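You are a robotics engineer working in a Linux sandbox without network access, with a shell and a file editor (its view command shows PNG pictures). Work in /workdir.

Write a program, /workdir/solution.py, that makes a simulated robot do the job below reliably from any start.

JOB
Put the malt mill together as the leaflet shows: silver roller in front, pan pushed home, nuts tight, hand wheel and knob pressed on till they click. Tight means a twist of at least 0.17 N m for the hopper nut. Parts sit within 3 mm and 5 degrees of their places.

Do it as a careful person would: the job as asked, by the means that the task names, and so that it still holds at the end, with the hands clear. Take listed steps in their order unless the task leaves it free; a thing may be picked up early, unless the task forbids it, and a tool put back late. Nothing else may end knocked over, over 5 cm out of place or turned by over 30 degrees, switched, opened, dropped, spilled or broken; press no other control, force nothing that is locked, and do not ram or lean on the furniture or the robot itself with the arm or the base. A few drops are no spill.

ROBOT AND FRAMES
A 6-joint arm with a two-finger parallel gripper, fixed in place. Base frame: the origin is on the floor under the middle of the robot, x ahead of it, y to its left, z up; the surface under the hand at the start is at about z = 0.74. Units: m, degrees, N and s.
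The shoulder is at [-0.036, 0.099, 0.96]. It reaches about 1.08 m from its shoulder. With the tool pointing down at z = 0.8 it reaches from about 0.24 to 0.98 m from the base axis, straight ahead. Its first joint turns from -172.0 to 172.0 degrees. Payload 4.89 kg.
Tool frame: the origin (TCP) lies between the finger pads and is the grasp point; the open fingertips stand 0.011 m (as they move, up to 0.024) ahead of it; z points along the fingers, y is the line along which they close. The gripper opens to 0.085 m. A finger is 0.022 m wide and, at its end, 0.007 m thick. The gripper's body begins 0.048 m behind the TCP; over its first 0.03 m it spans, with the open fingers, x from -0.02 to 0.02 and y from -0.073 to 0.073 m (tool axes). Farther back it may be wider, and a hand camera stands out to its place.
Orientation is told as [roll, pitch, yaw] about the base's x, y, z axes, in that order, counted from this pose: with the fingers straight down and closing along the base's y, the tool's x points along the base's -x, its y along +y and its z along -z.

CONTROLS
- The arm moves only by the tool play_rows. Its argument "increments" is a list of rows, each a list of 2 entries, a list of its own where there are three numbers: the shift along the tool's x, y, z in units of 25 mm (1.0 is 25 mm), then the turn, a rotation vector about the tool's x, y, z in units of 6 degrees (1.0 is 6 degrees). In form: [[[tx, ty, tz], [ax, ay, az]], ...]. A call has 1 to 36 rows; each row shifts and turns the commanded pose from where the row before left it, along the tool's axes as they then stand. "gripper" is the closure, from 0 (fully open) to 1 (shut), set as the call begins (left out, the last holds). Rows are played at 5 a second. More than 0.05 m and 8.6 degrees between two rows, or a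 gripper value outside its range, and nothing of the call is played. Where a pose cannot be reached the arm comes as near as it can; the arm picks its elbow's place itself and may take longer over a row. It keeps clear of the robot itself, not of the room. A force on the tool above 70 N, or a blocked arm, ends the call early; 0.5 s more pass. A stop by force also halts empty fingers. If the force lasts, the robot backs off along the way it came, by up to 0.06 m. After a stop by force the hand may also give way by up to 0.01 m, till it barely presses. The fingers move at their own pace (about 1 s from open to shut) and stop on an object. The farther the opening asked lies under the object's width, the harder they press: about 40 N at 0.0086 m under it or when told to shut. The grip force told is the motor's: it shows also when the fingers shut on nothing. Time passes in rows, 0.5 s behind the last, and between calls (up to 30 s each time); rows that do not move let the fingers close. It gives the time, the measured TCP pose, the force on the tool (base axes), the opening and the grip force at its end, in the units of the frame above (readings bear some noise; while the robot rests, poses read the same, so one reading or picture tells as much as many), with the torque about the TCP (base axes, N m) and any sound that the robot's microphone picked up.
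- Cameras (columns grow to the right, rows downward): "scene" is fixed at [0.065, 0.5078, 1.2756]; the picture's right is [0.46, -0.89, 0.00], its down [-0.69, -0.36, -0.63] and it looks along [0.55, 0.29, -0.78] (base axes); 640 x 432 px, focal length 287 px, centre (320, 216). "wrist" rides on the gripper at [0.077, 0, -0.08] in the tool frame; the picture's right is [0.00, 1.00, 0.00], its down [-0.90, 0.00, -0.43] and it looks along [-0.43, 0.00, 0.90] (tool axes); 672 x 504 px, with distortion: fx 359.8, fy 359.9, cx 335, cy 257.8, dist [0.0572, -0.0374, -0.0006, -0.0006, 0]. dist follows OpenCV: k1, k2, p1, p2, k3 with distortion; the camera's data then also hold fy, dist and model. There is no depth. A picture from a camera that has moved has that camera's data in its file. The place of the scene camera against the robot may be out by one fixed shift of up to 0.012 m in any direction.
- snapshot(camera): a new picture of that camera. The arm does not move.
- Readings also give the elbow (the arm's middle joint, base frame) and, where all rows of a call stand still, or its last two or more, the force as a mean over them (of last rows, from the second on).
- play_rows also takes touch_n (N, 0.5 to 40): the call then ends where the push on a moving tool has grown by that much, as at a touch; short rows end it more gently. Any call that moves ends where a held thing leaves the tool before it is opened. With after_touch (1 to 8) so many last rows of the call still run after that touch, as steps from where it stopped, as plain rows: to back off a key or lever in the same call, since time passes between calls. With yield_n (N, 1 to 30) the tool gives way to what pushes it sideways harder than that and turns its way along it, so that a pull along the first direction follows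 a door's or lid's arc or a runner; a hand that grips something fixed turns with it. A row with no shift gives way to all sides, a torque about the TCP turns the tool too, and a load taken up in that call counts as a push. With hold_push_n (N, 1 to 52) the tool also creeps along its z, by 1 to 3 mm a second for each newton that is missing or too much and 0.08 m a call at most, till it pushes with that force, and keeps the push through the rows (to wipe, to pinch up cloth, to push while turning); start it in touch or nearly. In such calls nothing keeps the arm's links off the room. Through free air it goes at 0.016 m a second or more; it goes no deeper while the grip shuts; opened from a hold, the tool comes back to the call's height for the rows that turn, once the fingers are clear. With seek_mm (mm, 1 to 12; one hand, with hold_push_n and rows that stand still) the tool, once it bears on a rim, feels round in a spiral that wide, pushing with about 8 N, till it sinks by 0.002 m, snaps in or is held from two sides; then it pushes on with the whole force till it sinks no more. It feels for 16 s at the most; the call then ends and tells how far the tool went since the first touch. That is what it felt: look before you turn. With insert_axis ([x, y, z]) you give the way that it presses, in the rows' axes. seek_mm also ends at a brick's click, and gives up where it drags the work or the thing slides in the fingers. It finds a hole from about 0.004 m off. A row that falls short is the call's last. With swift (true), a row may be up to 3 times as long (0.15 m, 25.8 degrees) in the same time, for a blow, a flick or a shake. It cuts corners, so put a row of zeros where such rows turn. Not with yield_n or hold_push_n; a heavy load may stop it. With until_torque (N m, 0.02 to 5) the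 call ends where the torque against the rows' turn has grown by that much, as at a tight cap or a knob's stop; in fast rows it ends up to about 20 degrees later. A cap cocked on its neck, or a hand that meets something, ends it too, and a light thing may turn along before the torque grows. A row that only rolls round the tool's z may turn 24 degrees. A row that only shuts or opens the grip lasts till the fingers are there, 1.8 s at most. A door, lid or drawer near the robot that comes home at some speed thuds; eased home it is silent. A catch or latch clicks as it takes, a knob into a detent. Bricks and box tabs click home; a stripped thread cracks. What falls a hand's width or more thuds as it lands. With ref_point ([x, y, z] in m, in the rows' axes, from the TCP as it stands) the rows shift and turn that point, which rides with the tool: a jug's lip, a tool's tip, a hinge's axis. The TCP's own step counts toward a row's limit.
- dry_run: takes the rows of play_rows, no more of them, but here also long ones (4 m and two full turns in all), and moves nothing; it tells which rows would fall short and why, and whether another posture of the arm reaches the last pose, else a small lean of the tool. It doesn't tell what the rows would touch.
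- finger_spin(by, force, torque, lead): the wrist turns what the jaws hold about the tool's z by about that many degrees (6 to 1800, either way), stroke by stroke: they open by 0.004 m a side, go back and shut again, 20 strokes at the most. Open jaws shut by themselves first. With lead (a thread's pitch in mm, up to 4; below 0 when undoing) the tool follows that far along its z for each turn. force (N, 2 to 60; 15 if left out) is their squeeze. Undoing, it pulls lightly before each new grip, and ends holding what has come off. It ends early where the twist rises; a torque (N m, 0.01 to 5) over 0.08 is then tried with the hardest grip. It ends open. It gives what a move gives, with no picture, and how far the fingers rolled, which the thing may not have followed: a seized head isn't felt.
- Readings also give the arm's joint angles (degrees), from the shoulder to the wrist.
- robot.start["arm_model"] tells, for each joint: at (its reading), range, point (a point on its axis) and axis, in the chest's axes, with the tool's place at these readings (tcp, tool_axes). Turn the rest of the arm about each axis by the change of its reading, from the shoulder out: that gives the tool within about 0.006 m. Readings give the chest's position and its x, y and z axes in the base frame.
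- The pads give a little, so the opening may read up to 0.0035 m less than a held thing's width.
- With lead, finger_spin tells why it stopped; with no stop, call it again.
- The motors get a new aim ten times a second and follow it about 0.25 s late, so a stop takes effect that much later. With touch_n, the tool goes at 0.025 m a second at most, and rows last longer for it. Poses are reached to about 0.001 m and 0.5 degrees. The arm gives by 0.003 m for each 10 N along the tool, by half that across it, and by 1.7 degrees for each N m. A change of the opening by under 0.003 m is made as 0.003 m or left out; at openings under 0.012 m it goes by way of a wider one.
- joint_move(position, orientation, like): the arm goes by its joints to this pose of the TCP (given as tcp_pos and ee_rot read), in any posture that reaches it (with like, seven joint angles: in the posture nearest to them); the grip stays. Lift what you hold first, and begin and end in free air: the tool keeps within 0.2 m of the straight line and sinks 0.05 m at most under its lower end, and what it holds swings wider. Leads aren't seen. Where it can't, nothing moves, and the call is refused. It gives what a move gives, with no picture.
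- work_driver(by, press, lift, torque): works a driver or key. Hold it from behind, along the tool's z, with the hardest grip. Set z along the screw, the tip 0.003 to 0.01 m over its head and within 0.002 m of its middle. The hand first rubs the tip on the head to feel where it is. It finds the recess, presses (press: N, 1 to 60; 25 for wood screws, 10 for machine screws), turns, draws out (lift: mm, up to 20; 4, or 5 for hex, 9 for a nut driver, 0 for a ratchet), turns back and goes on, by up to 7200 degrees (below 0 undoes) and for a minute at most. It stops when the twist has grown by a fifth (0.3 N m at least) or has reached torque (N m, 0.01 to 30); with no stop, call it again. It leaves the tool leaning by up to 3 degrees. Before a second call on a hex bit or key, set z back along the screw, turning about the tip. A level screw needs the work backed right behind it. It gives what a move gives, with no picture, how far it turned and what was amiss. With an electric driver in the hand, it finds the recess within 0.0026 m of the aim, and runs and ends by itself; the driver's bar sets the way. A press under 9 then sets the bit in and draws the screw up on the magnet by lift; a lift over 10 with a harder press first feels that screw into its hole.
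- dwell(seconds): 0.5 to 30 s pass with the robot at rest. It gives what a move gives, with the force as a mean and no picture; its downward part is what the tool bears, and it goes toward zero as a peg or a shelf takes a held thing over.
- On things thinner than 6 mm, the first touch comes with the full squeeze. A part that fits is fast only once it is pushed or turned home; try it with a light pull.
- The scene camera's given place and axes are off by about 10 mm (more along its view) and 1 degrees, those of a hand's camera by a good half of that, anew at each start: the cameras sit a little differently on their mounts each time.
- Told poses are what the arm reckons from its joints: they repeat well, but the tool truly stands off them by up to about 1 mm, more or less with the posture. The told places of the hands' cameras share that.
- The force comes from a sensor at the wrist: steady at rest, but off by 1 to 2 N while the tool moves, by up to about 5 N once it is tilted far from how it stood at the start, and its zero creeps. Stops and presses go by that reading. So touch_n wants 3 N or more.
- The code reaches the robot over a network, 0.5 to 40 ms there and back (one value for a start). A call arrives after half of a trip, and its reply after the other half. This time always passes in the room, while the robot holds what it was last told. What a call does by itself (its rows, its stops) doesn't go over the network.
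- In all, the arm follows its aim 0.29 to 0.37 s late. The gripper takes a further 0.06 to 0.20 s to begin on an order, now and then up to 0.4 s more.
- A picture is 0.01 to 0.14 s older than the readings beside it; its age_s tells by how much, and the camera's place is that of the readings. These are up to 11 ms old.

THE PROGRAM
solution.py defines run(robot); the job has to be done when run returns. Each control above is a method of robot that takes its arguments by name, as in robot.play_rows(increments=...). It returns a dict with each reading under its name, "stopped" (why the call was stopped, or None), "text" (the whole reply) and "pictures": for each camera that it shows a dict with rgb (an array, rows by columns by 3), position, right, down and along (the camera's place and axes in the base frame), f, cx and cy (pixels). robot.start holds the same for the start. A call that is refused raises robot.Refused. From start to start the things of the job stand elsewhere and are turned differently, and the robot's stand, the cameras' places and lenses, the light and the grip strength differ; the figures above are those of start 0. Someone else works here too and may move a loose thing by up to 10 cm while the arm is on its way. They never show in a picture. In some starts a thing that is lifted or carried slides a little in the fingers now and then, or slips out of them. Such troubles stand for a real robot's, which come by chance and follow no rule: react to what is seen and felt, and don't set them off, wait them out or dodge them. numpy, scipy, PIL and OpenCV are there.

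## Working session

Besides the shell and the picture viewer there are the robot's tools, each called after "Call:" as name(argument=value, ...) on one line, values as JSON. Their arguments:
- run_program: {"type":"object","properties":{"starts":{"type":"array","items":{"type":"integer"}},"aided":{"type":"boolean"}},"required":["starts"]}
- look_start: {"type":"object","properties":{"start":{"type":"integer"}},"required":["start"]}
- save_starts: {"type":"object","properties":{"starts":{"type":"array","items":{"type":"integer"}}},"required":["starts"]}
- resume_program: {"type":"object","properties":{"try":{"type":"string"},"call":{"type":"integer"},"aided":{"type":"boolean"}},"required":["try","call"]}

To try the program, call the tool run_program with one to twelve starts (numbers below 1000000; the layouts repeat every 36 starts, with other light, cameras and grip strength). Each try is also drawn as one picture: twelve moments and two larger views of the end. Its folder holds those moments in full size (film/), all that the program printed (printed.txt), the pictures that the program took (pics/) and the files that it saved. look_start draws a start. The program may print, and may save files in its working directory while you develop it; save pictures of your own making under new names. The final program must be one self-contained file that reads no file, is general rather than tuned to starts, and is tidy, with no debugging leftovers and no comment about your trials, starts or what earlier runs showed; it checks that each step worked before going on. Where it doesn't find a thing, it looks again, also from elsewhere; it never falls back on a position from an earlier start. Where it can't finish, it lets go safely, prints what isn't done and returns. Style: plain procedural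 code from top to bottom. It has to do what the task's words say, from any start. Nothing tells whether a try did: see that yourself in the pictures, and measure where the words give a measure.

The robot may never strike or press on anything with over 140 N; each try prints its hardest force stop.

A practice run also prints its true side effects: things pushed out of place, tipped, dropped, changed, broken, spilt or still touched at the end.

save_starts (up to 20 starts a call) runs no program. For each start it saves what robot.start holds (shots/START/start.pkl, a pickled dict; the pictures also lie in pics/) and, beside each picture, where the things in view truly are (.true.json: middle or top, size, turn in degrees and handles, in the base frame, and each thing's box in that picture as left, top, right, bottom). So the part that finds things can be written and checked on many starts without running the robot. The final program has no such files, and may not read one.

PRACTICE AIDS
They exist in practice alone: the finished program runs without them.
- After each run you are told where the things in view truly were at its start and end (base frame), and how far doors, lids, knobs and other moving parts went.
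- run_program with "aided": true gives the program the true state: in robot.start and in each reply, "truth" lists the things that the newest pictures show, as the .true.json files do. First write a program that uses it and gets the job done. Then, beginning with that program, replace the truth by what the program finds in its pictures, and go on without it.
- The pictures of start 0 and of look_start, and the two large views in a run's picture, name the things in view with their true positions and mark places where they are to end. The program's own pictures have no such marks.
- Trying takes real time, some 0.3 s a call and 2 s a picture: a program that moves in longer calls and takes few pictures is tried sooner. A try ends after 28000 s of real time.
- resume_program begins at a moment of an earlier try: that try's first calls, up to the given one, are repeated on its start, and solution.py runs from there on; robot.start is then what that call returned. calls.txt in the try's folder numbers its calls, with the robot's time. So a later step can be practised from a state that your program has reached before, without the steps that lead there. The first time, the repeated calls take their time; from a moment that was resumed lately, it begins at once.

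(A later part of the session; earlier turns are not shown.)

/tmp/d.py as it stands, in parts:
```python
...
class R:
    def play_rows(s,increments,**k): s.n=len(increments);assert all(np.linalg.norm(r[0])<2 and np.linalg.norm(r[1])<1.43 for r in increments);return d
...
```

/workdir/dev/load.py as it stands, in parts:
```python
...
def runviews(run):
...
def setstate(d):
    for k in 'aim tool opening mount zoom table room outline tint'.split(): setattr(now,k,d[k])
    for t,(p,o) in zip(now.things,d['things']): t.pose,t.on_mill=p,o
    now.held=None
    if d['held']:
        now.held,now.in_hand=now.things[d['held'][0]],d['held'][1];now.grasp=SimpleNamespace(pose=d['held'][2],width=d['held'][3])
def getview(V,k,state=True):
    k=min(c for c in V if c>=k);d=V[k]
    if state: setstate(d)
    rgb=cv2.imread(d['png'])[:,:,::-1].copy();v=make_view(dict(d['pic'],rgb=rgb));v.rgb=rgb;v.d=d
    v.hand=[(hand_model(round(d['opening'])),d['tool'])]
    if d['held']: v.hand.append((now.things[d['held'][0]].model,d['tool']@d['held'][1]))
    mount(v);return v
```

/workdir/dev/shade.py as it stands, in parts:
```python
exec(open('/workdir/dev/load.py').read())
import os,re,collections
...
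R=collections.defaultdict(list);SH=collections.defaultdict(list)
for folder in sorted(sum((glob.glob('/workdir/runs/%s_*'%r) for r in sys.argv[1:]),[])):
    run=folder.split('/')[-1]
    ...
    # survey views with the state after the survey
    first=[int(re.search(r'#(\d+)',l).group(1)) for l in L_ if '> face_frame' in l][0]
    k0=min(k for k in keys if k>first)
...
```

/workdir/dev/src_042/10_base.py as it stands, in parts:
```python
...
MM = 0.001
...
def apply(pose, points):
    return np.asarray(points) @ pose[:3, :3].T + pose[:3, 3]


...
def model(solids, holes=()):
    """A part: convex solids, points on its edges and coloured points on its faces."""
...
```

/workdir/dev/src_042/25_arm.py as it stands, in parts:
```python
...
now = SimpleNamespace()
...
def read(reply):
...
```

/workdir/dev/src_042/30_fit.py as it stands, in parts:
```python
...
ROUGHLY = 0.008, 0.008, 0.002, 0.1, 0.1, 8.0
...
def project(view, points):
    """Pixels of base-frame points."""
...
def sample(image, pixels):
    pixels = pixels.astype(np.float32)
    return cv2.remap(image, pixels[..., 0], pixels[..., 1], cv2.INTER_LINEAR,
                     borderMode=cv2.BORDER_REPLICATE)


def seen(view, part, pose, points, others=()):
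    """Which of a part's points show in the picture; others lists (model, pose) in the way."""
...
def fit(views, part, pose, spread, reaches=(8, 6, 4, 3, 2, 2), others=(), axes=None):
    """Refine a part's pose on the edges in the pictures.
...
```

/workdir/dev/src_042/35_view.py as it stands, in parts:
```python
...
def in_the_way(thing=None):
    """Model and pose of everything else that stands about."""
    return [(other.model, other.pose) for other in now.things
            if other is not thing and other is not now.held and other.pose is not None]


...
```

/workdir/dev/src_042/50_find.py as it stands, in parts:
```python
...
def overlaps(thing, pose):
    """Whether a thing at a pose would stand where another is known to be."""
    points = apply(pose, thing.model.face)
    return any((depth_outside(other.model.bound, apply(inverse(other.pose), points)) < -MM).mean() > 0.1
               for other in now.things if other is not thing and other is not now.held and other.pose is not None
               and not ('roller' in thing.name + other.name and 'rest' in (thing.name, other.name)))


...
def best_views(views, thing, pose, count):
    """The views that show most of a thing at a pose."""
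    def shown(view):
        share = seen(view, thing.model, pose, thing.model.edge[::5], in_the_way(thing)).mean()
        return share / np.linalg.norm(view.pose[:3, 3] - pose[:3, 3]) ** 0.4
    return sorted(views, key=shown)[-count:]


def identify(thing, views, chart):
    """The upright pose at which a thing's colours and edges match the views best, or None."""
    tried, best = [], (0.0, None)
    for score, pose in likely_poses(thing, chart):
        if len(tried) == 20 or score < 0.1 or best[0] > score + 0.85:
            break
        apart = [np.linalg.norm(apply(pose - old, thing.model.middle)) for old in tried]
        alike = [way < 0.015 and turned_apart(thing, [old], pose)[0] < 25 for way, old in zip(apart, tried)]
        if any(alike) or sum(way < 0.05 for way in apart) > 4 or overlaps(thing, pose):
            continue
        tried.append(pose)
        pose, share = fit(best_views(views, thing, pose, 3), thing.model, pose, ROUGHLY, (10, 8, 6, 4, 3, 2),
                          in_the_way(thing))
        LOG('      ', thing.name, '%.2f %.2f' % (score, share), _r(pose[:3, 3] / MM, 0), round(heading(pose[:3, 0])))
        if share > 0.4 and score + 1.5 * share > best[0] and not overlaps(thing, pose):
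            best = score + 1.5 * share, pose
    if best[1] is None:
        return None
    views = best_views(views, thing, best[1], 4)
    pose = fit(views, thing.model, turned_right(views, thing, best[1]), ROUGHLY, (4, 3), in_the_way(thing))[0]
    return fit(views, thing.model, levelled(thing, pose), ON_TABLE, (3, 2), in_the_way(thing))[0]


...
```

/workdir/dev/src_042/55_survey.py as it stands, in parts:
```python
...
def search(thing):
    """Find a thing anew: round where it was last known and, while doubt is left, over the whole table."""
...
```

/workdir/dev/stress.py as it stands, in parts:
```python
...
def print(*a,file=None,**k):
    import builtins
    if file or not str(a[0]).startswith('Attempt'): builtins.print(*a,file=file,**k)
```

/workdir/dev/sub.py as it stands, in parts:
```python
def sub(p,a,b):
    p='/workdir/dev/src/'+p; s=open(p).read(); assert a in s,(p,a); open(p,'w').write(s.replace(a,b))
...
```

View /workdir/dev/v.png

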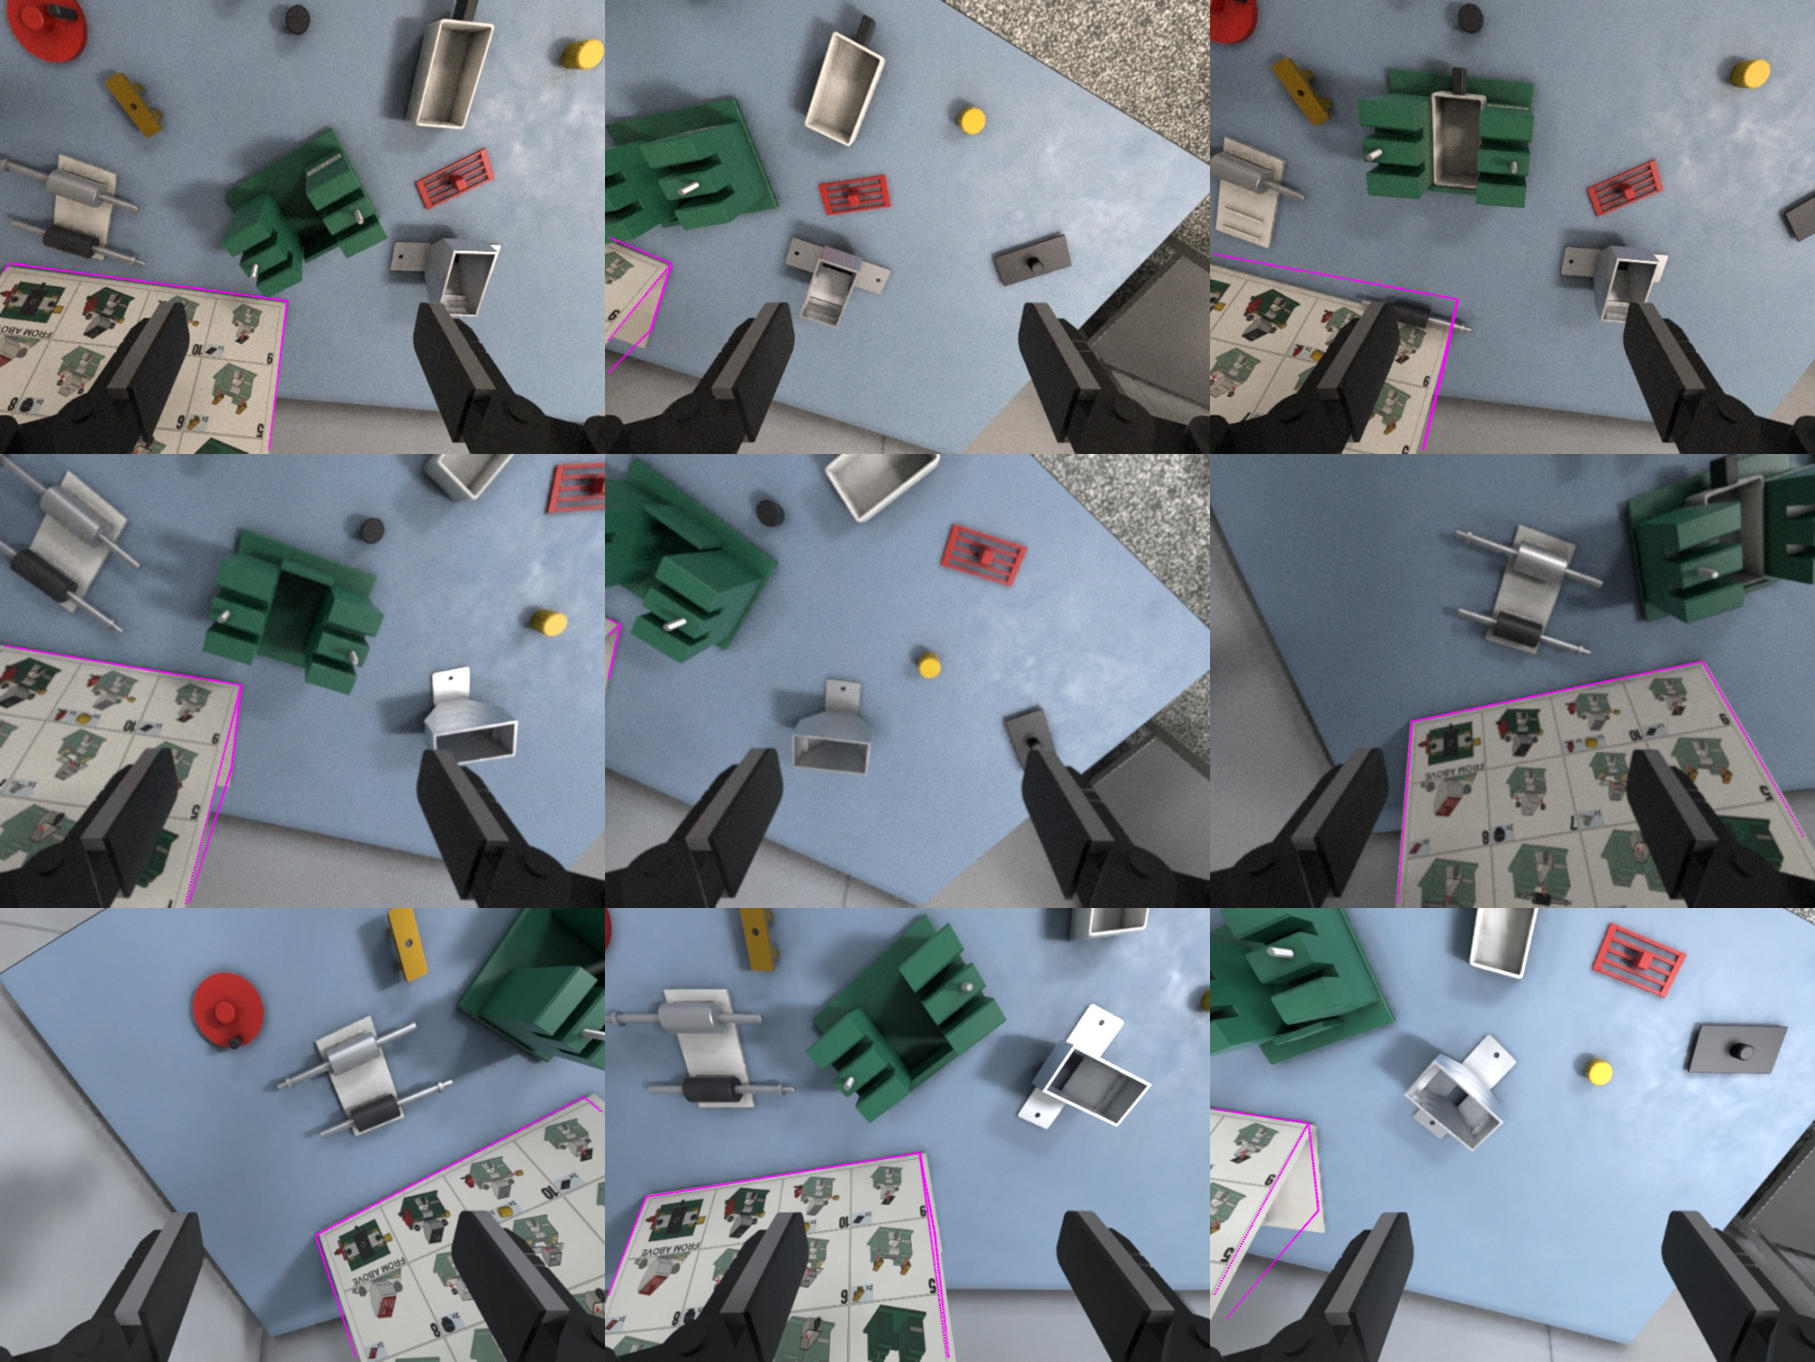

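```bash
cd /workdir && grep -n "hopper" runs/043_start2016/log.txt | grep "TROUBLE\|DROP\|FOUND\|SHIFT\|mount_part" | head -12; n=$(grep -n "SHIFT hopper" runs/043_start2016/log.txt | head -1 | cut -d: -f1); sed -n "$((n-12)),$((n+16))p" runs/043_start2016/log.txt | cut -c1-200;  n=$(grep -n "SHIFT hopper" runs/043_start2016/log.txt | sed -n 5p | cut -d: -f1); sed -n "$((n-6)),$((n+12))p" runs/043_start2016/log.txt | cut -c1-200; cat dev/src/60_plan.py
```

```text
1132:1211.3 > mount_part hopper #437 cpu 489
1135:1211.3 SHIFT hopper w 2.8 to tilt 0
1165:1231.6 DROP hopper 4 14
1166:1231.6 TROUBLE hopper [-287.0, 137.0, 131.0] dropped
1283:1341.8 FOUND hopper [-362.0, 159.0, 40.0] tilt 57
1284:1341.8 > mount_part hopper #490 cpu 601
1287:1341.8 SHIFT hopper w -54 to tilt 57
1312:1387.8 TROUBLE hopper [-369.0, 158.0, 84.0] the fingers missed the hopper
1412:1480.4 FOUND hopper [-361.0, 160.0, 40.0] tilt 57
1413:1480.4 > mount_part hopper #534 cpu 698
1416:1480.4 SHIFT hopper w -54 to tilt 57
1425:1525.0 TROUBLE hopper [-384.0, 147.0, 67.0] the fingers missed the hopper
1196.6    fit frame [-0.7, -0.0, 0.1, 0.0, 0.0, 0.1] 0.70
1196.6    tight [-0.4, -0.4, 0.5, -0.0, -0.0, -0.0] 0.85
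1196.6    in hand [-0.4, -0.4, 0.5, -0.0, -0.0, -0.0] 0.85
1208.2 #434 33 {'touch_n': 12.0} F [-2.0, 0.0, 3.3] w 22.0  
1208.2 way [-0.2, -0.6, -0.1]
1208.2 > release #434 cpu 488
1211.3 #437 look
1211.3    fit frame [0.5, 0.1, -0.1, -0.0, 0.0, -0.1] 0.73
1211.3 seated keeper [-0.2, 0.2, 1.1, -0.0, -0.0, 0.2] 0.92
1211.3 > mount_part hopper #437 cpu 489
1211.3 plan hopper None
1211.3 > plan_shift hopper #437 cpu 489
1211.3 SHIFT hopper w 2.8 to tilt 0
1211.3 > take #437 cpu 489
1216.3 #439 look
1216.3    fit hopper [-0.2, 0.4, -0.2, -0.0, 0.0, 0.2] 0.81
1216.3    fit hopper [-0.2, 0.4, -0.2, -0.0, 0.0, 0.2] 0.82
1216.3    fit hopper [0.3, -5.0, -0.2, 0.0, 0.0, -4.4] 0.81
1216.3    fit hopper [-9.8, -1.8, -0.2, -0.0, 0.0, 3.2] 0.81
1216.3    fit hopper [0.4, 5.4, -0.2, 0.0, 0.0, -3.2] 0.81
1216.3    fit hopper [-0.4, -4.2, -0.2, 0.0, 0.0, -1.2] 0.81
1216.3    fit hopper [2.6, -6.3, -0.1, -0.0, 0.0, 0.1] 0.81
1216.3    fit hopper [2.4, -2.6, -0.3, -0.0, 0.0, 4.0] 0.81
1216.3    fit hopper [-10.0, -10.1, -0.1, 0.0, 0.0, -0.0] 0.81
1216.3    fit hopper [-3.0, -5.7, -0.2, 0.0, 0.0, -1.8] 0.82
1216.3    fit hopper [-2.2, -2.6, -0.2, -0.0, 0.0, 2.3] 0.81
1216.3    fit hopper [0.8, 13.1, -0.3, -0.0, 0.0, 3.3] 0.81
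1216.3    fit hopper [-3.4, 8.1, -0.2, -0.0, 0.0, 0.5] 0.81
1216.3    fit hopper [2.5, -6.3, -0.2, -0.0, 0.0, -0.5] 0.82
1818.5       odd hopper [0.4]
1818.5       poses hopper [0.94, 0.94, 0.93, 0.93, 0.42] 0.95 [-358.0, 155.0, 40.0] share 0.73 tilt 57
1818.5 FOUND hopper [-358.0, 155.0, 40.0] tilt 57
1818.5 > mount_part hopper #633 cpu 906
1818.5 plan hopper None
1818.5 > plan_shift hopper #633 cpu 906
1818.5 SHIFT hopper w 54 to tilt 57
1818.5 > take #633 cpu 907
1830.1 #635 look
1830.1    fit hopper [0.2, 0.3, 0.1, 0.0, 0.3, 0.2] 0.69
1830.1    fit hopper [0.2, 0.3, 0.1, 0.0, 0.3, 0.2] 0.69
1830.1    fit hopper [0.7, -0.1, 0.5, 0.0, 1.3, 0.9] 0.69
1830.1    fit hopper [-8.2, 5.6, -7.9, 0.0, 4.0, 2.6] 0.70
1830.1    fit hopper [-8.8, 3.6, -5.0, 0.0, -0.4, -0.3] 0.70
1830.1    fit hopper [4.2, -4.8, 7.9, -0.0, 2.7, 1.8] 0.70
1830.1    fit hopper [-9.5, -1.8, 2.7, 0.0, -0.3, -0.2] 0.64
1830.1    fit hopper [-1.7, -1.6, 3.2, 0.0, 3.8, 2.5] 0.69
1830.1    fit hopper [6.0, -1.8, 3.1, 0.0, -0.9, -0.6] 0.69
1830.1    fit hopper [-3.7, 2.5, -3.1, 0.0, 1.7, 1.1] 0.69


# ---------------------------------------------------------------- choosing grasps and places

STAND_OFF = 0.07


def ajar(grasp):
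    return min(grasp.width + 8, FULL_OPENING)


def strain(tool):
    """How awkward a tool pose is for the arm: more where it failed before, and infinite out of reach."""
    lean = angle_between(tool[:3, 2], -EZ)
    joints = joints_for(tool) if lean < 66 else None
    if joints is None or joints_for(tool @ shift(z=-STAND_OFF)) is None:
        return np.inf
    mishaps = sum(np.all(np.less(gap(tool, other), (0.025, 25))) for other in now.mishaps)
    near_limits = max(-96 - joints[0], 0) / 4 + max(30 - joints[2], 0) / 15 + max(abs(joints[4] - 90) - 50, 0) / 15
    return (lean / 45) ** 2 + 0.4 * (joints[5] / 150) ** 2 + near_limits + 0.7 * mishaps


def hand_room(thing, pose, grasp, opening):
    """The clearance of the hand on its way to a grasp of a thing at a pose."""
    room = 0.04
    for back in 0.0, 0.02, 0.045, STAND_OFF:
        hand = hand_model(round(opening)).spheres
        own = distance_to([SimpleNamespace(model=thing.model, pose=shift(z=back) @ inverse(grasp.pose))], hand)
        room = min(room, clearance(pose @ grasp.pose @ shift(z=-back), opening, but=[thing]),
                   0.04 if own > 0.8 * MM else -1.0)
        if room < 0:
            break
    return room


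def easiest_pose(thing, poses, grasp, opening):
    """The cost of a grasp at whichever of the thing's poses suits it best, and that pose."""
    costs = [strain(pose @ grasp.pose) for pose in poses]
    best = np.inf, None
    for index in np.argsort(costs):
        if costs[index] >= best[0]:
            break
        room = hand_room(thing, poses[index], grasp, opening)
        cost = costs[index] + max(0.008 - room, 0) / 0.008
        if room > MM and cost < best[0]:
            best = cost, poses[index]
    return best


def best_grasp(thing, grasps, source, targets):
    """The easiest grasp that takes a thing from a pose to one of the targets, or None."""
    best = None
    for grasp in grasps:
        taking, origin = easiest_pose(thing, source @ thing.alike, grasp, grasp.opening)
        if origin is None or (best is not None and taking + grasp.cost >= best.cost):
            continue
        leaving, goal = easiest_pose(thing, targets, grasp, ajar(grasp))
        if goal is not None and (best is None or taking + leaving + grasp.cost < best.cost):
            best = SimpleNamespace(thing=thing, grasp=grasp, origin=origin, goal=goal,
                                   cost=taking + leaving + grasp.cost)
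    return best
```

```bash
cd /workdir && sed -n 1140,1166p runs/043_start2016/log.txt | grep -v "   fit" | cut -c1-160;  sed -n 1283,1315p runs/043_start2016/log.txt | grep -v "   fit" | cut -c1-200; sed -n 1412,1428p runs/043_start2016/log.txt | grep -v "   fit" | cut -c1-200; sed -n '1500,$p' runs/043_start2016/log.txt | grep "SHIFT\|TROUBLE\| #[0-9]* [0-9]* {" | cut -c1-150 | head -50; grep -n "^ *\(49[0-9]\|50[0-2]\)\b" runs/043_start2016/calls.txt | cut -c1-220
```

```text
1216.3       odd hopper [0.4]
1222.9 #442 11 {'touch_n': 8.0} F [-0.7, 0.6, -0.6] w 10.8  
1222.9 #443 look
1226.0 #445 6 {'touch_n': 14.0} F [-1.0, 0.9, -3.2] w 2.9  
1226.0 #446 look
1226.0    tight [0.6, 0.0, -0.1, 0.0, 0.1, -0.0] 0.63
1226.0    in hand [0.6, 0.0, -0.1, 0.0, 0.1, -0.0] 0.63
1226.0 > set_down #446 cpu 492
1231.6 DROP hopper 4 14
1231.6 TROUBLE hopper [-287.0, 137.0, 131.0] dropped
1341.8 FOUND hopper [-362.0, 159.0, 40.0] tilt 57
1341.8 > mount_part hopper #490 cpu 601
1341.8 plan hopper None
1341.8 > plan_shift hopper #490 cpu 601
1341.8 SHIFT hopper w -54 to tilt 57
1341.8 > take #490 cpu 603
1376.6 #492 look
1376.6       odd hopper [0.4]
1385.4 #497 10 {'touch_n': 8.0} F [-0.5, 1.2, -0.3] w 64.8  
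1385.4 #498 look
1387.8 TROUBLE hopper [-369.0, 158.0, 84.0] the fingers missed the hopper
1387.8 > clear_hand #500 cpu 605
1391.2 #501 8 {'touch_n': 12.0} F [-0.7, 1.0, -0.5] w 65.2  
1391.2 > find_mill #501 cpu 605
1480.4 FOUND hopper [-361.0, 160.0, 40.0] tilt 57
1480.4 > mount_part hopper #534 cpu 698
1480.4 plan hopper None
1480.4 > plan_shift hopper #534 cpu 698
1480.4 SHIFT hopper w -54 to tilt 57
1480.4 > take #534 cpu 700
1516.1 #536 look
1516.1       odd hopper [0.4]
1522.5 #540 11 {'touch_n': 8.0} F [-0.6, 1.6, -0.4] w 69.9  
1522.5 #541 look
1525.0 TROUBLE hopper [-384.0, 147.0, 67.0] the fingers missed the hopper
1525.0 > clear_hand #543 cpu 700
1528.4 #544 7 {'touch_n': 12.0} F [-0.7, 1.9, -0.9] w 69.5  
1528.4 > find_mill #544 cpu 700
1659.2 SHIFT hopper w -54 to tilt 57
1683.6 #590 11 {'touch_n': 8.0} F [-0.8, 0.8, 0.2] w 66.3  
1686.0 TROUBLE hopper [-376.0, 151.0, 70.0] the fingers missed the hopper
1689.4 #594 8 {'touch_n': 12.0} F [-0.3, 1.4, -0.3] w 66.3  
1818.5 SHIFT hopper w 54 to tilt 57
1836.2 #638 10 {'touch_n': 8.0} F [0.7, 1.5, 0.5] w 62.3  
1839.0 TROUBLE hopper [-368.0, 152.0, 67.0] the fingers missed the hopper
1842.4 #642 8 {'touch_n': 12.0} F [0.3, 1.9, -0.1] w 62.3  
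1928.7 SHIFT hopper w 54 to tilt 57
1970.5 #680 11 {'touch_n': 8.0} F [1.2, 1.8, 0.2] w 62.3  
1973.2 TROUBLE hopper [-368.0, 152.0, 67.0] the fingers missed the hopper
1976.7 #684 7 {'touch_n': 12.0} F [0.4, 0.9, 0.4] w 62.3  
2084.4 SHIFT hopper w 54 to tilt 57
2129.0 #730 11 {'touch_n': 8.0} F [1.4, 1.5, -0.1] w 62.3  
2131.7 TROUBLE hopper [-367.0, 152.0, 66.0] the fingers missed the hopper
2135.1 #734 8 {'touch_n': 12.0} F [1.4, 0.7, 0.1] w 62.3  
2221.2 SHIFT hopper w 54 to tilt 57
2263.9 #773 11 {'touch_n': 8.0} F [1.3, 1.7, 0.5] w 62.3  
2266.7 TROUBLE hopper [-368.0, 151.0, 67.0] the fingers missed the hopper
2270.1 #777 8 {'touch_n': 12.0} F [0.7, 1.6, 0.2] w 61.9  
2396.2 SHIFT hopper w 54 to tilt 57
2417.5 #821 10 {'touch_n': 8.0} F [1.2, 1.1, 0.1] w 61.9  
2420.2 TROUBLE hopper [-368.0, 152.0, 66.0] the fingers missed the hopper
2423.6 #825 7 {'touch_n': 12.0} F [0.9, 1.1, -0.1] w 61.9  
2550.1 SHIFT hopper w 54 to tilt 57
2568.8 #870 11 {'touch_n': 8.0} F [0.7, 1.1, 0.1] w 61.9  
2571.6 TROUBLE hopper [-368.0, 153.0, 67.0] the fingers missed the hopper
2575.0 #874 8 {'touch_n': 12.0} F [0.8, 1.0, -0.5] w 62.3  
2701.3 SHIFT hopper w 54 to tilt 57
2722.6 #918 10 {'touch_n': 8.0} F [1.4, 0.9, 0.6] w 62.3  
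2724.9 TROUBLE hopper [-368.0, 153.0, 67.0] the fingers missed the hopper
2728.3 #922 8 {'touch_n': 12.0} F [0.8, 1.5, -0.3] w 61.9  
2813.5 SHIFT hopper w 54 to tilt 57
2856.1 #961 11 {'touch_n': 8.0} F [1.2, 0.9, 0.5] w 61.9  
2858.8 TROUBLE hopper [-369.0, 152.0, 67.0] the fingers missed the hopper
2862.3 #965 8 {'touch_n': 12.0} F [0.8, 1.3, -0.3] w 62.3  
490:490 1341.8 s snapshot
491:491 1376.6 s play_rows
492:492 1376.7 s snapshot
493:493 1379.8 s play_rows
494:494 1380.8 s play_rows
495:495 1381.8 s play_rows
496:496 1382.8 s play_rows
497:497 1385.4 s play_rows
498:498 1385.5 s snapshot
499:499 1386.8 s play_rows
500:500 1387.8 s play_rows
501:501 1391.2 s play_rows
502:502 1395.7 s play_rows
```

```bash
cd /workdir && python3 dev/show.py 043_start2016/ 488 492 497 536 635 640 -n "hopper" -c 3 -s 0.9; sed -n 1,110p dev/src/25_arm.py
```

```text
# ---------------------------------------------------------------- the arm

SHOULDER = np.array([0.06, 0.0, 0.96])
UPPER_ARM, FOREARM, SIDE_STEP, WRIST_STEP, WRIST_TO_TCP = 0.425, 0.392, 0.134, 0.1, 0.242
MAST = np.array([-0.1, -0.18, 0.0])
ELBOW_ROOM = (0, 0.108), (0.07, 0.125), (SIDE_STEP, 0.125)  # along its axis: how far it keeps from the mast
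JOINT_LIMITS = np.array([(-104, 118), (-90, 105), (14, 152), (-60, 265), (20, 141), (-170, 170)])
FINGERS_DOWN = turn(EY, 180)
FULL_OPENING = 85.0
TABLE_HEIGHT = 0.74
CARRY_HEIGHT, EDGE_DISTANCES = 0.045, (0.2, 0.14, 0.08)  # a load goes low, and well inside the edge
STILL = [[0.0, 0.0, 0.0], [0.0, 0.0, 0.0]]

# What the program knows: the robot's last reading, the camera's calibration and the things.
now = SimpleNamespace()


class Failed(Exception):
    """A step did not work."""


def joints_for(tool):
    """Joint angles for a tool pose with the elbow up and clear of the stand's mast, or None."""
    z = tool[:3, 2]
    wrist = tool[:3, 3] - WRIST_TO_TCP * z - SHOULDER
    radius = np.hypot(*wrist[:2])
    if radius < 0.3:
        return None
    base = np.arctan2(wrist[1], wrist[0]) - np.arcsin(SIDE_STEP / radius)
    out, side = np.array([np.cos(base), np.sin(base), 0]), np.array([-np.sin(base), np.cos(base), 0])
    link = unit(np.cross(z, side))
    reach, height = (wrist - WRIST_STEP * link) @ out, (wrist - WRIST_STEP * link)[2]
    cosine = (reach ** 2 + height ** 2 - UPPER_ARM ** 2 - FOREARM ** 2) / (2 * UPPER_ARM * FOREARM)
    if abs(cosine) > 1 or reach < 0.2:
        return None
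    elbow = np.arccos(cosine)
    lift = np.arctan2(reach, height) - np.arctan2(FOREARM * np.sin(elbow), UPPER_ARM + FOREARM * cosine)
    at_elbow = (SHOULDER + UPPER_ARM * np.sin(lift) * out - MAST)[:2]
    if any(np.linalg.norm(at_elbow + way * side[:2]) < room for way, room in ELBOW_ROOM):
        return None
    joints = np.degrees([base, lift, elbow, lift + elbow + np.arctan2(link[2], link @ out),
                         np.arccos(np.clip(z @ side, -1, 1)),
                         np.arctan2(-tool[:3, 0] @ np.cross(z, link), -tool[:3, 0] @ link)])
    return joints if np.all((joints > JOINT_LIMITS[:, 0]) & (joints < JOINT_LIMITS[:, 1])) else None


def arm_chain(joints):
    """Poses of the elbow, the first wrist joint and the tool."""
    base, lift, elbow, pitch, sway, roll = joints
    at_elbow = shift(*SHOULDER) @ turn(EZ, base) @ turn(EY, lift) @ shift(z=UPPER_ARM)
    at_wrist = at_elbow @ turn(EY, elbow) @ shift(z=FOREARM) @ turn(EY, -pitch)
    tool = at_wrist @ shift(WRIST_STEP, SIDE_STEP) @ turn(EX, 90 - sway) @ FINGERS_DOWN
    return at_elbow, at_wrist, tool @ turn(EZ, roll) @ shift(z=WRIST_TO_TCP)


def outward(point):
    """Heading and distance of a point from the arm's first axis."""
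    offset = np.asarray(point[:2]) - SHOULDER[:2]
    return heading(offset), np.linalg.norm(offset)


def polar(direction, radius, z):
    return shift(*SHOULDER[:2]) @ turn(EZ, direction) @ shift(radius, 0, z)


def distance_to(things, spheres):
    """The least distance between spheres (x, y, z, radius) and the things, up to 4 cm."""
    least = 0.04
    for thing in things:
        if thing.pose is None:
            continue
        local = apply(inverse(thing.pose), spheres[:, :3])
        near = distance_outside(thing.model.bound, local) - spheres[:, 3] < least
        if near.any():
            for body in thing.model.solids:
                least = min(least, (distance_outside(body, local[near]) - spheres[near, 3]).min())
    return least


def part_spheres(part, pose):
    points = apply(pose, np.vstack([part.corners, part.edge[::4], part.face[::2]]))
    return np.c_[points, np.zeros(len(points))]


def inside_by(border, points):
    """How far points lie inside a convex border, seen from above."""
    return -(np.atleast_2d(points)[:, :2] @ border[:, :2].T + border[:, 2]).max(axis=1)


def clearance(tool, opening, but=()):
    """How far the arm, the hand and its load stay from everything."""
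    joints = joints_for(tool)
    if joints is None:
        return -1.0
    hand = hand_model(round(opening)).spheres
    at_elbow, at_wrist, _ = arm_chain(joints)
    forearm = np.linspace(at_wrist[:3, 3], at_elbow[:3, 3], 10)[:7]
    wrist = apply(at_wrist, [(0, SIDE_STEP / 2, 0), (0, SIDE_STEP, 0), (WRIST_STEP / 2, SIDE_STEP, 0)])
    spheres = np.vstack([np.c_[apply(tool, hand[:, :3]), hand[:, 3]], np.c_[forearm, [0.072] * 7],
                         np.c_[wrist, [0.065] * 3]])
    if now.room is not None and (inside_by(now.room, spheres) - spheres[:, 3]).min() < -0.03:
        return -1.0
    if now.held is not None:
        spheres = np.vstack([spheres, part_spheres(now.held.model, tool @ now.in_hand)])
    things = [thing for thing in now.things if thing is not now.held and not any(thing is b for b in but)]
    return min((spheres[:, 2] - spheres[:, 3]).min() - now.table, distance_to(things, spheres))


def read(reply):
```

View /workdir/dev/v.png

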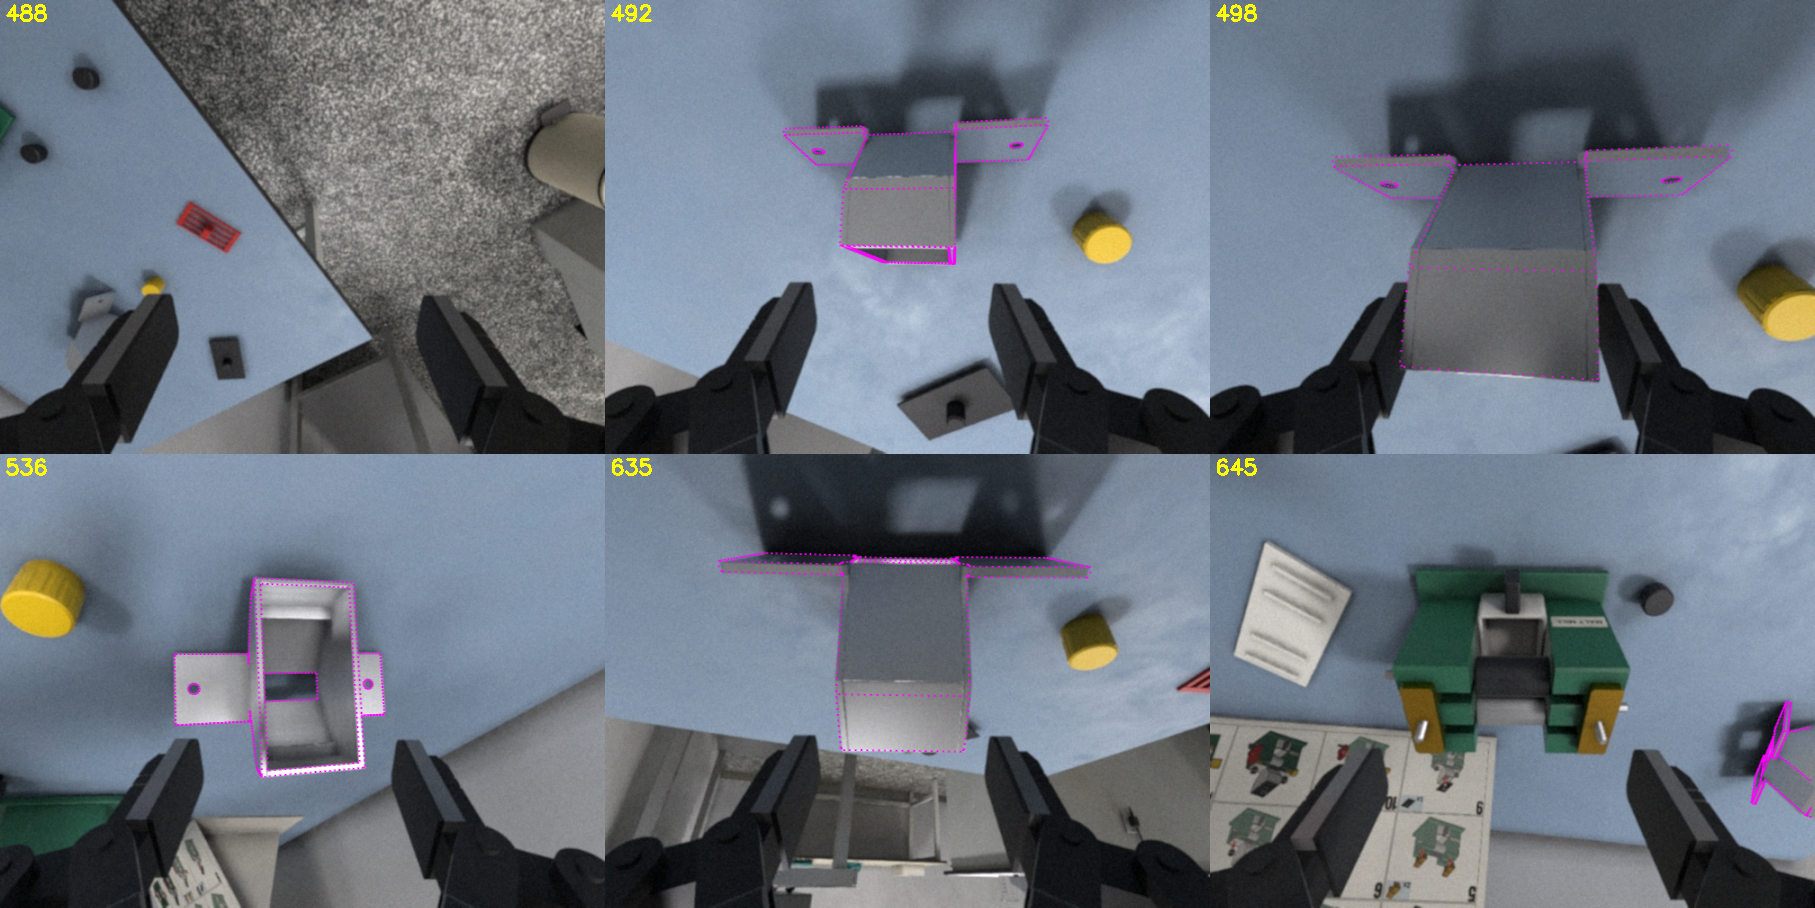

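```bash
cd /workdir && grep -h -A0 "fingers missed" runs/0[2-4]*/log.txt | sed 's/.*the fingers missed//' | sort | uniq -c; grep -l "FOUND hopper.*tilt 57" runs/*/log.txt; sed -n 110,323p dev/src/25_arm.py
```

```text
      1  the guard
      5  the hand wheel
     11  the hopper
      1  the knob
      1  the silver roller
     18 --
runs/031_start32/log.txt
runs/032_start106/log.txt
runs/032_start108/log.txt
runs/032_start110/log.txt
runs/037_start113/log.txt
runs/043_start2016/log.txt
def read(reply):
    now.reply, now.heard = reply, now.heard + str(reply.get('heard', ''))
    now.stop = reply.get('stopped') or next((key for key in reply if 'out of reach' in key or 'leant on' in key), '')
    now.tool = shift(*reply['tcp_pos'])
    now.tool[:3, :3] = Rotation.from_euler('xyz', reply['ee_rot'], degrees=True).as_matrix()
    now.tool = now.tool @ FINGERS_DOWN
    now.opening = reply['grip_width'] / MM
    now.force, now.torque = np.array(reply['force']), np.array(reply['torque'])


def line(start, end, step=0.04, angle=7.5):
    """Poses after `start` along a straight line to `end`."""
    spin = rotation_vector(inverse(start) @ end)
    way = end[:3, 3] - start[:3, 3]
    count = max(1, int(np.ceil(max(np.linalg.norm(way) / step, np.linalg.norm(spin) / angle))))
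    return [shift(*way * k / count) @ start @ turn(spin, k / count) for k in range(1, count + 1)]


def swing(start, end):
    """Close-set poses after `start` as the joints turn evenly to `end`."""
    first, last = joints_for(start), joints_for(end)
    count = 2 + int(np.abs((last - first) * (2.5, 2, 1.5, 1, 1, 0.7)).max())
    return [arm_chain(first + share * (last - first))[2] for share in np.linspace(0, 1, count)[1:-1]] + [end]


def thinned(start, poses):
    """As few of the close-set poses as rows allow; a load is carried at half the pace."""
    kept, step = [start], 0.045 if now.held is None else 0.025
    for pose, following in zip(poses, poses[1:]):
        distance, angle = gap(kept[-1], following)
        if distance > step - 0.005 or angle > 7.5:
            kept += line(kept[-1], pose, step, 8.0)
    return kept[1:] + line(kept[-1], poses[-1], step, 8.0)


def play(poses, rest=0, **options):
    """Aim the tool through the poses and rest for some rows; tells whether nothing stopped it."""
    steps = [inverse(a) @ b for a, b in zip([now.aim] + poses, poses)]
    rows = [[(step[:3, 3] / 0.025).tolist(), (rotation_vector(step) / 6).tolist()] for step in steps]
    rows += [STILL] * rest
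    for first in range(0, len(rows), 36):
        read(now.robot.play_rows(increments=rows[first:first + 36], **options))
        if now.stop:
            now.aim = now.tool
            return False
    now.aim = poses[-1] if poses else now.aim
    return True


def move(goal, step=0.04, **options):
    return play(line(now.aim, goal, step), **options)


def settle(goal):
    """Go to a pose in free air and take out what the arm misses it by, in its smallest steps."""
    move(goal, 0.01, rest=1)
    for _ in range(3):
        way = np.round((goal[:3, 3] - now.tool[:3, 3]) / MM * 0.85) * MM
        spin = np.round(rotation_vector(goal @ inverse(now.tool)) / 0.5 * 0.8) * 0.5
        if not way.any() and not spin.any():
            break
        aim = turn(spin, 1.0) @ now.aim
        aim[:3, 3] = now.aim[:3, 3] + way
        move(aim, rest=1)
    now.aim = shift(*goal[:3, 3] - now.aim[:3, 3]) @ now.aim


def nudge(way, step=0.04, **options):
    """Shift the tool by a vector of the base frame."""
    return move(shift(*way) @ now.aim, step, **options)


def feel(way, step, force):
    """Shift the tool until it presses on something twice at one spot; tells whether it got through."""
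    start, along, got = now.aim, unit(way), -np.inf
    for _ in range(6):
        if move(shift(*way) @ start, step, touch_n=force):
            return True
        before, got = got, along @ (now.tool[:3, 3] - start[:3, 3])
        if 'on the row' not in now.stop:
            break
        now.aim = shift(*along * got) @ start
        if got < before + 0.8 * MM:
            break
    return False


def closure(opening):
    return float(np.clip(1 - opening / FULL_OPENING, 0, 1))


def set_fingers(opening):
    play([], rest=1, gripper=closure(opening))


def drawn_in(tool, way):
    """The pose shifted towards the robot."""
    return shift(*-way * turn(EZ, outward(tool[:3, 3])[0])[:3, 0]) @ tool


def raised(tool, height):
    """The pose at least that high, drawn in or ahead as far as the arm's reach demands; or None."""
    high = shift(z=max(height - tool[2, 3], 0)) @ tool
    for way in np.arange(0, 0.3, 0.015):
        for pose in drawn_in(high, way), shift(x=way) @ high, shift(x=way) @ drawn_in(high, way):
            if joints_for(pose) is not None:
                return pose
    return None


def is_clear(poses, opening, margin):
    """Whether the hand and its load keep a margin along close-set poses."""
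    index = 0
    while index < len(poses):
        room = clearance(poses[index], opening)
        if room < margin:
            return False
        index += 1 + int((room - margin) / 0.007)
    return True


def close_set(poses):
    return poses[:1] + [pose for a, b in zip(poses, poses[1:]) for pose in line(a, b, 0.009)]


def off_the_edge(poses, keep):
    """A level way, bent to lead the load away from the table's edge, up to a distance that it is to keep."""
    middles = np.array([apply(pose @ now.in_hand, now.held.model.middle) for pose in poses])
    beyond = middles[:, :2] @ now.outline[:, :2].T + now.outline[:, 2]
    inside, from_ends = -beyond.max(axis=1), np.linalg.norm(middles[:, None] - middles[[0, -1]], axis=2)
    wanted = np.minimum((inside[[0, -1]] + from_ends).min(axis=1), keep)
    ways = np.minimum(inside - wanted, 0)[:, None] * unit(np.exp(beyond / 0.03) @ now.outline[:, :2])
    return close_set([shift(*way) @ pose for way, pose in zip(ways, poses)])


def let_down(poses, opening, margin):
    """A level way, let down so that the load passes as low over the table as the things on it allow."""
    drops = []
    for pose in poses[::3]:
        height = apply(pose @ now.in_hand, now.held.model.corners)[:, 2].min() - now.table
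        steps = np.arange(0, max(height - CARRY_HEIGHT, MM), 0.015)
        drops.append(next((last for last, drop in zip(steps, steps[1:])
                           if clearance(shift(z=-drop) @ pose, opening) < margin + 0.009), steps[-1]))
    along = np.cumsum([0] + [max(way, angle * MM) for way, angle in map(gap, poses, poses[1:])])
    sloped = (np.array(drops) + 2 * np.abs(along[::3, None] - along[::3])).min(axis=1)
    return close_set([shift(z=-drop) @ pose for drop, pose in zip(np.interp(along, along[::3], sloped), poses)])


def route(goal, opening, margin):
    """The legs of the lowest clear way to the goal: up, across by the joints and down."""
    if joints_for(goal) is None:
        return None
    near_ends = [min(clearance(pose, opening) - 0.0015, margin / 6) for pose in (now.aim, goal)]

    def legs_by(*across):
        legs = line(now.aim, across[0][0], 0.004), *across, line(across[-1][-1], goal, 0.004)
        margins = near_ends[0], *[margin] * len(across), near_ends[1]
        return legs if all(is_clear(leg, opening, room) for leg, room in zip(legs, margins)) else None

    keeps = EDGE_DISTANCES if now.held is not None and margin > 0.01 else [0]
    lowest = min(now.aim[2, 3], goal[2, 3])
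    if np.linalg.norm(now.aim[:2, 3] - goal[:2, 3]) > 0.06:
        lowest = max(lowest, now.table + 0.13)
    for height in np.r_[lowest, np.arange(lowest + 0.02, now.table + 0.5, 0.02)]:
        up, over = raised(now.aim, height), raised(goal, height)
        if up is None or over is None or not all(is_clear([pose], opening, margin) for pose in (up, over)):
            continue
        for keep, radius in product(keeps, (np.inf, 0.65, 0.52)):
            first, last = (drawn_in(pose, max(outward(pose[:3, 3])[1] - radius, 0)) for pose in (up, over))
            if joints_for(first) is None or joints_for(last) is None:
                continue
            across = [up] + line(up, first, 0.007), swing(first, last), line(last, over, 0.007)
            legs = legs_by(off_the_edge(sum(across, []), keep)) if keep else legs_by(*across)
            if legs is not None:
                return (keep and legs_by(let_down(legs[1], opening, margin))) or legs
    return None


def edge_out():
    """Where the way up is tight, feel a little way up or back, whichever has more room; tells whether it moved."""
    def room(end):
        return min(clearance(pose, now.opening) for pose in line(now.aim, end, 0.005))

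    higher = raised(now.aim, now.aim[2, 3] + 0.07)
    if higher is None or room(higher) > 0.01:
        return False
    end = max(higher, now.aim @ shift(z=-0.07), key=room)
    return feel((end[:3, 3] - now.aim[:3, 3]) / 2, 0.004, 8)


def travel(goal, opening=None):
    """Go to a pose clear of everything known, with the fingers set to an opening on the way."""
    widest = now.opening if opening is None else max(opening, now.opening)
    margins = (0.03, 0.016, 0.006) if now.held is now.frame else (0.016, 0.006)
    for _ in range(5):
        legs = next(filter(None, (route(goal, widest, margin) for margin in margins)), None)
        if legs is not None or not edge_out():
            break
    if legs is None:
        raise Failed('no clear way for the arm')
    poses = [now.aim]
    for leg in legs:
        if len(leg) > 1 or not np.allclose(poses[-1], leg[0], atol=1e-5):
            poses += thinned(poses[-1], leg) + [leg[-1]] * 2
    options = {} if opening is None else {'gripper': closure(opening)}
    if not play(poses[1:] or [goal], **options):
        raise Failed('the arm was stopped on its way: %s' % now.stop)


def camera_aim(target, distance, direction, dip):
    """The tool pose whose camera looks at a point along a heading, dipping under the level."""
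    tool = turn(EZ, direction) @ turn(EY, dip - 64.5) @ FINGERS_DOWN
    return shift(*(target - apply(tool, [0.077 - 0.43 * distance, 0, -0.08 + 0.903 * distance]))) @ tool
```

```bash
cd /workdir && cat > solution.py <<'EOF'
def run(robot):
    S=[[0,0,0],[0,0,0]]
    print(robot.start['grip_width'])
    for w in 44,44,30,0:
        r=robot.play_rows(increments=[S],gripper=1-w/85)
        print(w,r['grip_width'],r['finger_force'],r['force'],r['stopped'],r['time_s'])
        robot.snapshot(camera='wrist')
EOF
```

```text
(no output)
```

Call:
resume_program(try="043_start2016", call=498)

```text
start 2016: the program ran to its end; ended at 1389 s after 8 calls; force stops 0; side effects: mm hopper is still touched; picture: runs/044_start2016/film.png
truly, at the start (base frame, m): mill frame middle [0.434, 0.632, 0.808], turned 132.0 degrees; grist pan middle [0.172, 0.571, 0.761], turned -66.0 degrees; drive roller middle [0.59, 0.418, 0.762], turned -161.0 degrees; idle roller middle [0.661, 0.466, 0.762], turned -161.0 degrees; bearing keeper middle [0.409, 0.417, 0.755], turned -35.0 degrees; bearing keeper middle [0.45, 0.372, 0.755], turned 142.0 degrees; malt hopper middle [0.312, 0.882, 0.777], turned -107.0 degrees; finger guard middle [0.085, 0.678, 0.751], turned 65.0 degrees; hopper lid middle [0.029, 0.952, 0.753], turned -166.0 degrees; hopper nut middle [0.244, 0.493, 0.752], turned 148.0 degrees; hopper nut middle [0.314, 0.597, 0.752], turned -80.0 degrees; hand wheel middle [0.494, 0.232, 0.76], turned 112.0 degrees; roller knob middle [0.167, 0.801, 0.753], turned -26.0 degrees
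truly, at the end (base frame, m): mill frame middle [0.454, 0.572, 0.808], turned -34.0 degrees; grist pan middle [0.445, 0.559, 0.773], turned -34.0 degrees; drive roller middle [0.454, 0.592, 0.825], turned 56.0 degrees; idle roller middle [0.454, 0.552, 0.825], turned -124.0 degrees; bearing keeper middle [0.507, 0.536, 0.846], turned -34.0 degrees; bearing keeper middle [0.401, 0.608, 0.846], turned 146.0 degrees; malt hopper middle [0.246, 0.908, 0.783], turned -113.0 degrees; finger guard middle [0.085, 0.678, 0.751], turned 65.0 degrees; hopper lid middle [0.029, 0.952, 0.753], turned -166.0 degrees; hopper nut middle [0.244, 0.493, 0.752], turned 148.0 degrees; hopper nut middle [0.323, 0.603, 0.752], turned -78.0 degrees; hand wheel middle [0.494, 0.232, 0.76], turned 112.0 degrees; roller knob middle [0.167, 0.801, 0.753], turned -26.0 degrees
0.0648
44 0.0568 32.9 [-0.7, 1.2, 2.5] None 1386.7
44 0.0568 33.4 [-0.8, 1.5, 2.6] None 1387.5
30 0.0568 32.6 [-0.8, 1.3, 2.3] None 1388.4
0 0.0568 33.1 [-1.0, 1.4, 2.4] None 1389.2
```

```bash
cd /workdir && cat dev/sub.py && python3 - <<'EOF'
exec(open('dev/sub.py').read())
sub('50_find.py','''def identify(thing, views, chart):''','''def is_other_roller(views, thing, pose):
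    """Whether the views show the wrong roller at a pose: only the black one's drum is far darker than its shaft."""
    points, shades = thing.model.face, []
    drum = np.abs(points[:, 0]) < 27.5 * MM
    for view in views if 'roller' in thing.name else ():
        shown = seen(view, thing.model, pose, points, in_the_way(thing))
        greys = sample(view.smooth, project(view, apply(pose, points))[:, None]).mean(axis=(1, 2))
        if min(np.sum(shown & drum), np.sum(shown & ~drum)) > 15:
            shades.append(np.median(greys[shown & drum]) / np.percentile(greys[shown & ~drum], 60))
    return bool(shades) and (min(shades) > 0.75 if thing.name == 'black roller' else max(shades) < 0.65)


def identify(thing, views, chart):''')
sub('50_find.py','''        pose, share = fit(best_views(views, thing, pose, 3), thing.model, pose, ROUGHLY, (10, 8, 6, 4, 3, 2),
                          in_the_way(thing))
''','''        clearest = best_views(views, thing, pose, 3)
        pose, share = fit(clearest, thing.model, pose, ROUGHLY, (10, 8, 6, 4, 3, 2), in_the_way(thing))
''')
sub('50_find.py','''        if share > 0.4 and score + 1.5 * share > best[0] and not overlaps(thing, pose):
            best = score + 1.5 * share, pose
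''','''        if share > 0.4 and score + 1.5 * share > best[0] and not overlaps(thing, pose):
            best = best if is_other_roller(clearest, thing, pose) else (score + 1.5 * share, pose)
''')
EOF
cat > dev/shade2.py <<'EOF'
exec(open('/workdir/dev/load.py').read())
import os,re,collections
def shade(views,thing,pose):
    part=thing.model;drum=np.abs(part.face[:,0])<0.0275
    out=[]
    for v in views:
        shown=seen(v,part,pose,part.face,in_the_way(thing))
        g=sample(v.smooth,project(v,apply(pose,part.face))[:,None])[:,0].mean(axis=1)
        if (shown&drum).sum()>15 and (shown&~drum).sum()>15: out.append(np.median(g[shown&drum])/np.percentile(g[shown&~drum],60))
    return out
R=collections.defaultdict(list)
for folder in sorted(sum((glob.glob('/workdir/runs/%s_*'%r) for r in sys.argv[1:]),[])):
    run=folder.split('/')[-1]
    if '2016' in run: continue
    V=runviews(run+'/')
    L_=open(folder+'/log.txt').read().split('\n')
    keys=sorted(V)
    first=[int(re.search(r'#(\d+)',l).group(1)) for l in L_ if '> face_frame' in l][0]
    setstate(V[min(k for k in keys if k>first)]);
    views=[getview(V,k,False) for k in keys if k<=first]
    for t in now.parts[1:3]:
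        if t.pose is None: continue
        s=shade(best_views(views,t,t.pose,3),t,t.pose)
        R[t.name,'survey min']+=[(min(s),run)];R[t.name,'survey max']+=[(max(s),run)]
    for k in keys:
        d=V[k]
        if d['things'][2][1] is not None and d['things'][4][1] is None:
            v=getview(V,k)
            for t in now.parts[1:3]:
                if t.on_mill is not None and t.pose is not None: R[t.name,'seat']+=[(x,run+'#%d'%k) for x in shade([v],t,t.pose)]
for k,v in sorted(R.items()):
    v.sort();a=np.array([x[0] for x in v]);print(k,len(a),np.percentile(a,[2,10,50,90,98]).round(2),' '.join('%.2f:%s'%(x,r.replace('start','')) for x,r in v[:3]+v[-3:]))
EOF
time python3 dev/shade2.py 039 040 041 042 043
```

```text
def sub(p,a,b):
    p='/workdir/dev/src/'+p; s=open(p).read(); assert a in s,(p,a); open(p,'w').write(s.replace(a,b))
def between(p,a,b,new):
    p='/workdir/dev/src/'+p; s=open(p).read(); i=s.index(a); j=s.index(b,i) if b else len(s); open(p,'w').write(s[:i]+new+s[j:])
('black roller', 'seat') 294 [0.24 0.28 0.39 0.8  1.45] 0.19:043_2012#170 0.20:043_2022#180 0.22:041_770250#101 1.55:039_89#371 1.63:039_94#83 1.77:039_94#81
('black roller', 'survey max') 59 [0.4  0.43 0.46 0.49 0.52] 0.40:040_125 0.40:041_939104 0.41:040_99 0.52:042_677955 0.52:039_92 0.61:039_83
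('black roller', 'survey min') 59 [0.37 0.39 0.42 0.45 0.46] 0.36:043_2013 0.37:040_122 0.37:040_125 0.45:040_120 0.46:039_92 0.48:042_677955
('silver roller', 'seat') 132 [0.85 0.93 1.09 2.39 4.91] 0.77:040_98#148 0.83:040_120#117 0.85:042_900228#157 5.02:039_85#144 5.90:042_692926#126 6.64:040_99#149
('silver roller', 'survey max') 59 [0.97 1.01 1.06 1.1  1.12] 0.94:041_876100 0.97:043_2014 0.98:041_735876 1.12:039_89 1.12:042_96127 1.17:041_550365
('silver roller', 'survey min') 59 [0.88 0.94 1.01 1.04 1.06] 0.87:041_876100 0.88:041_735876 0.89:043_2014 1.05:040_99 1.06:042_172822 1.07:040_120
real	1m7.158s
user	1m1.566s
sys	0m0.625s
```

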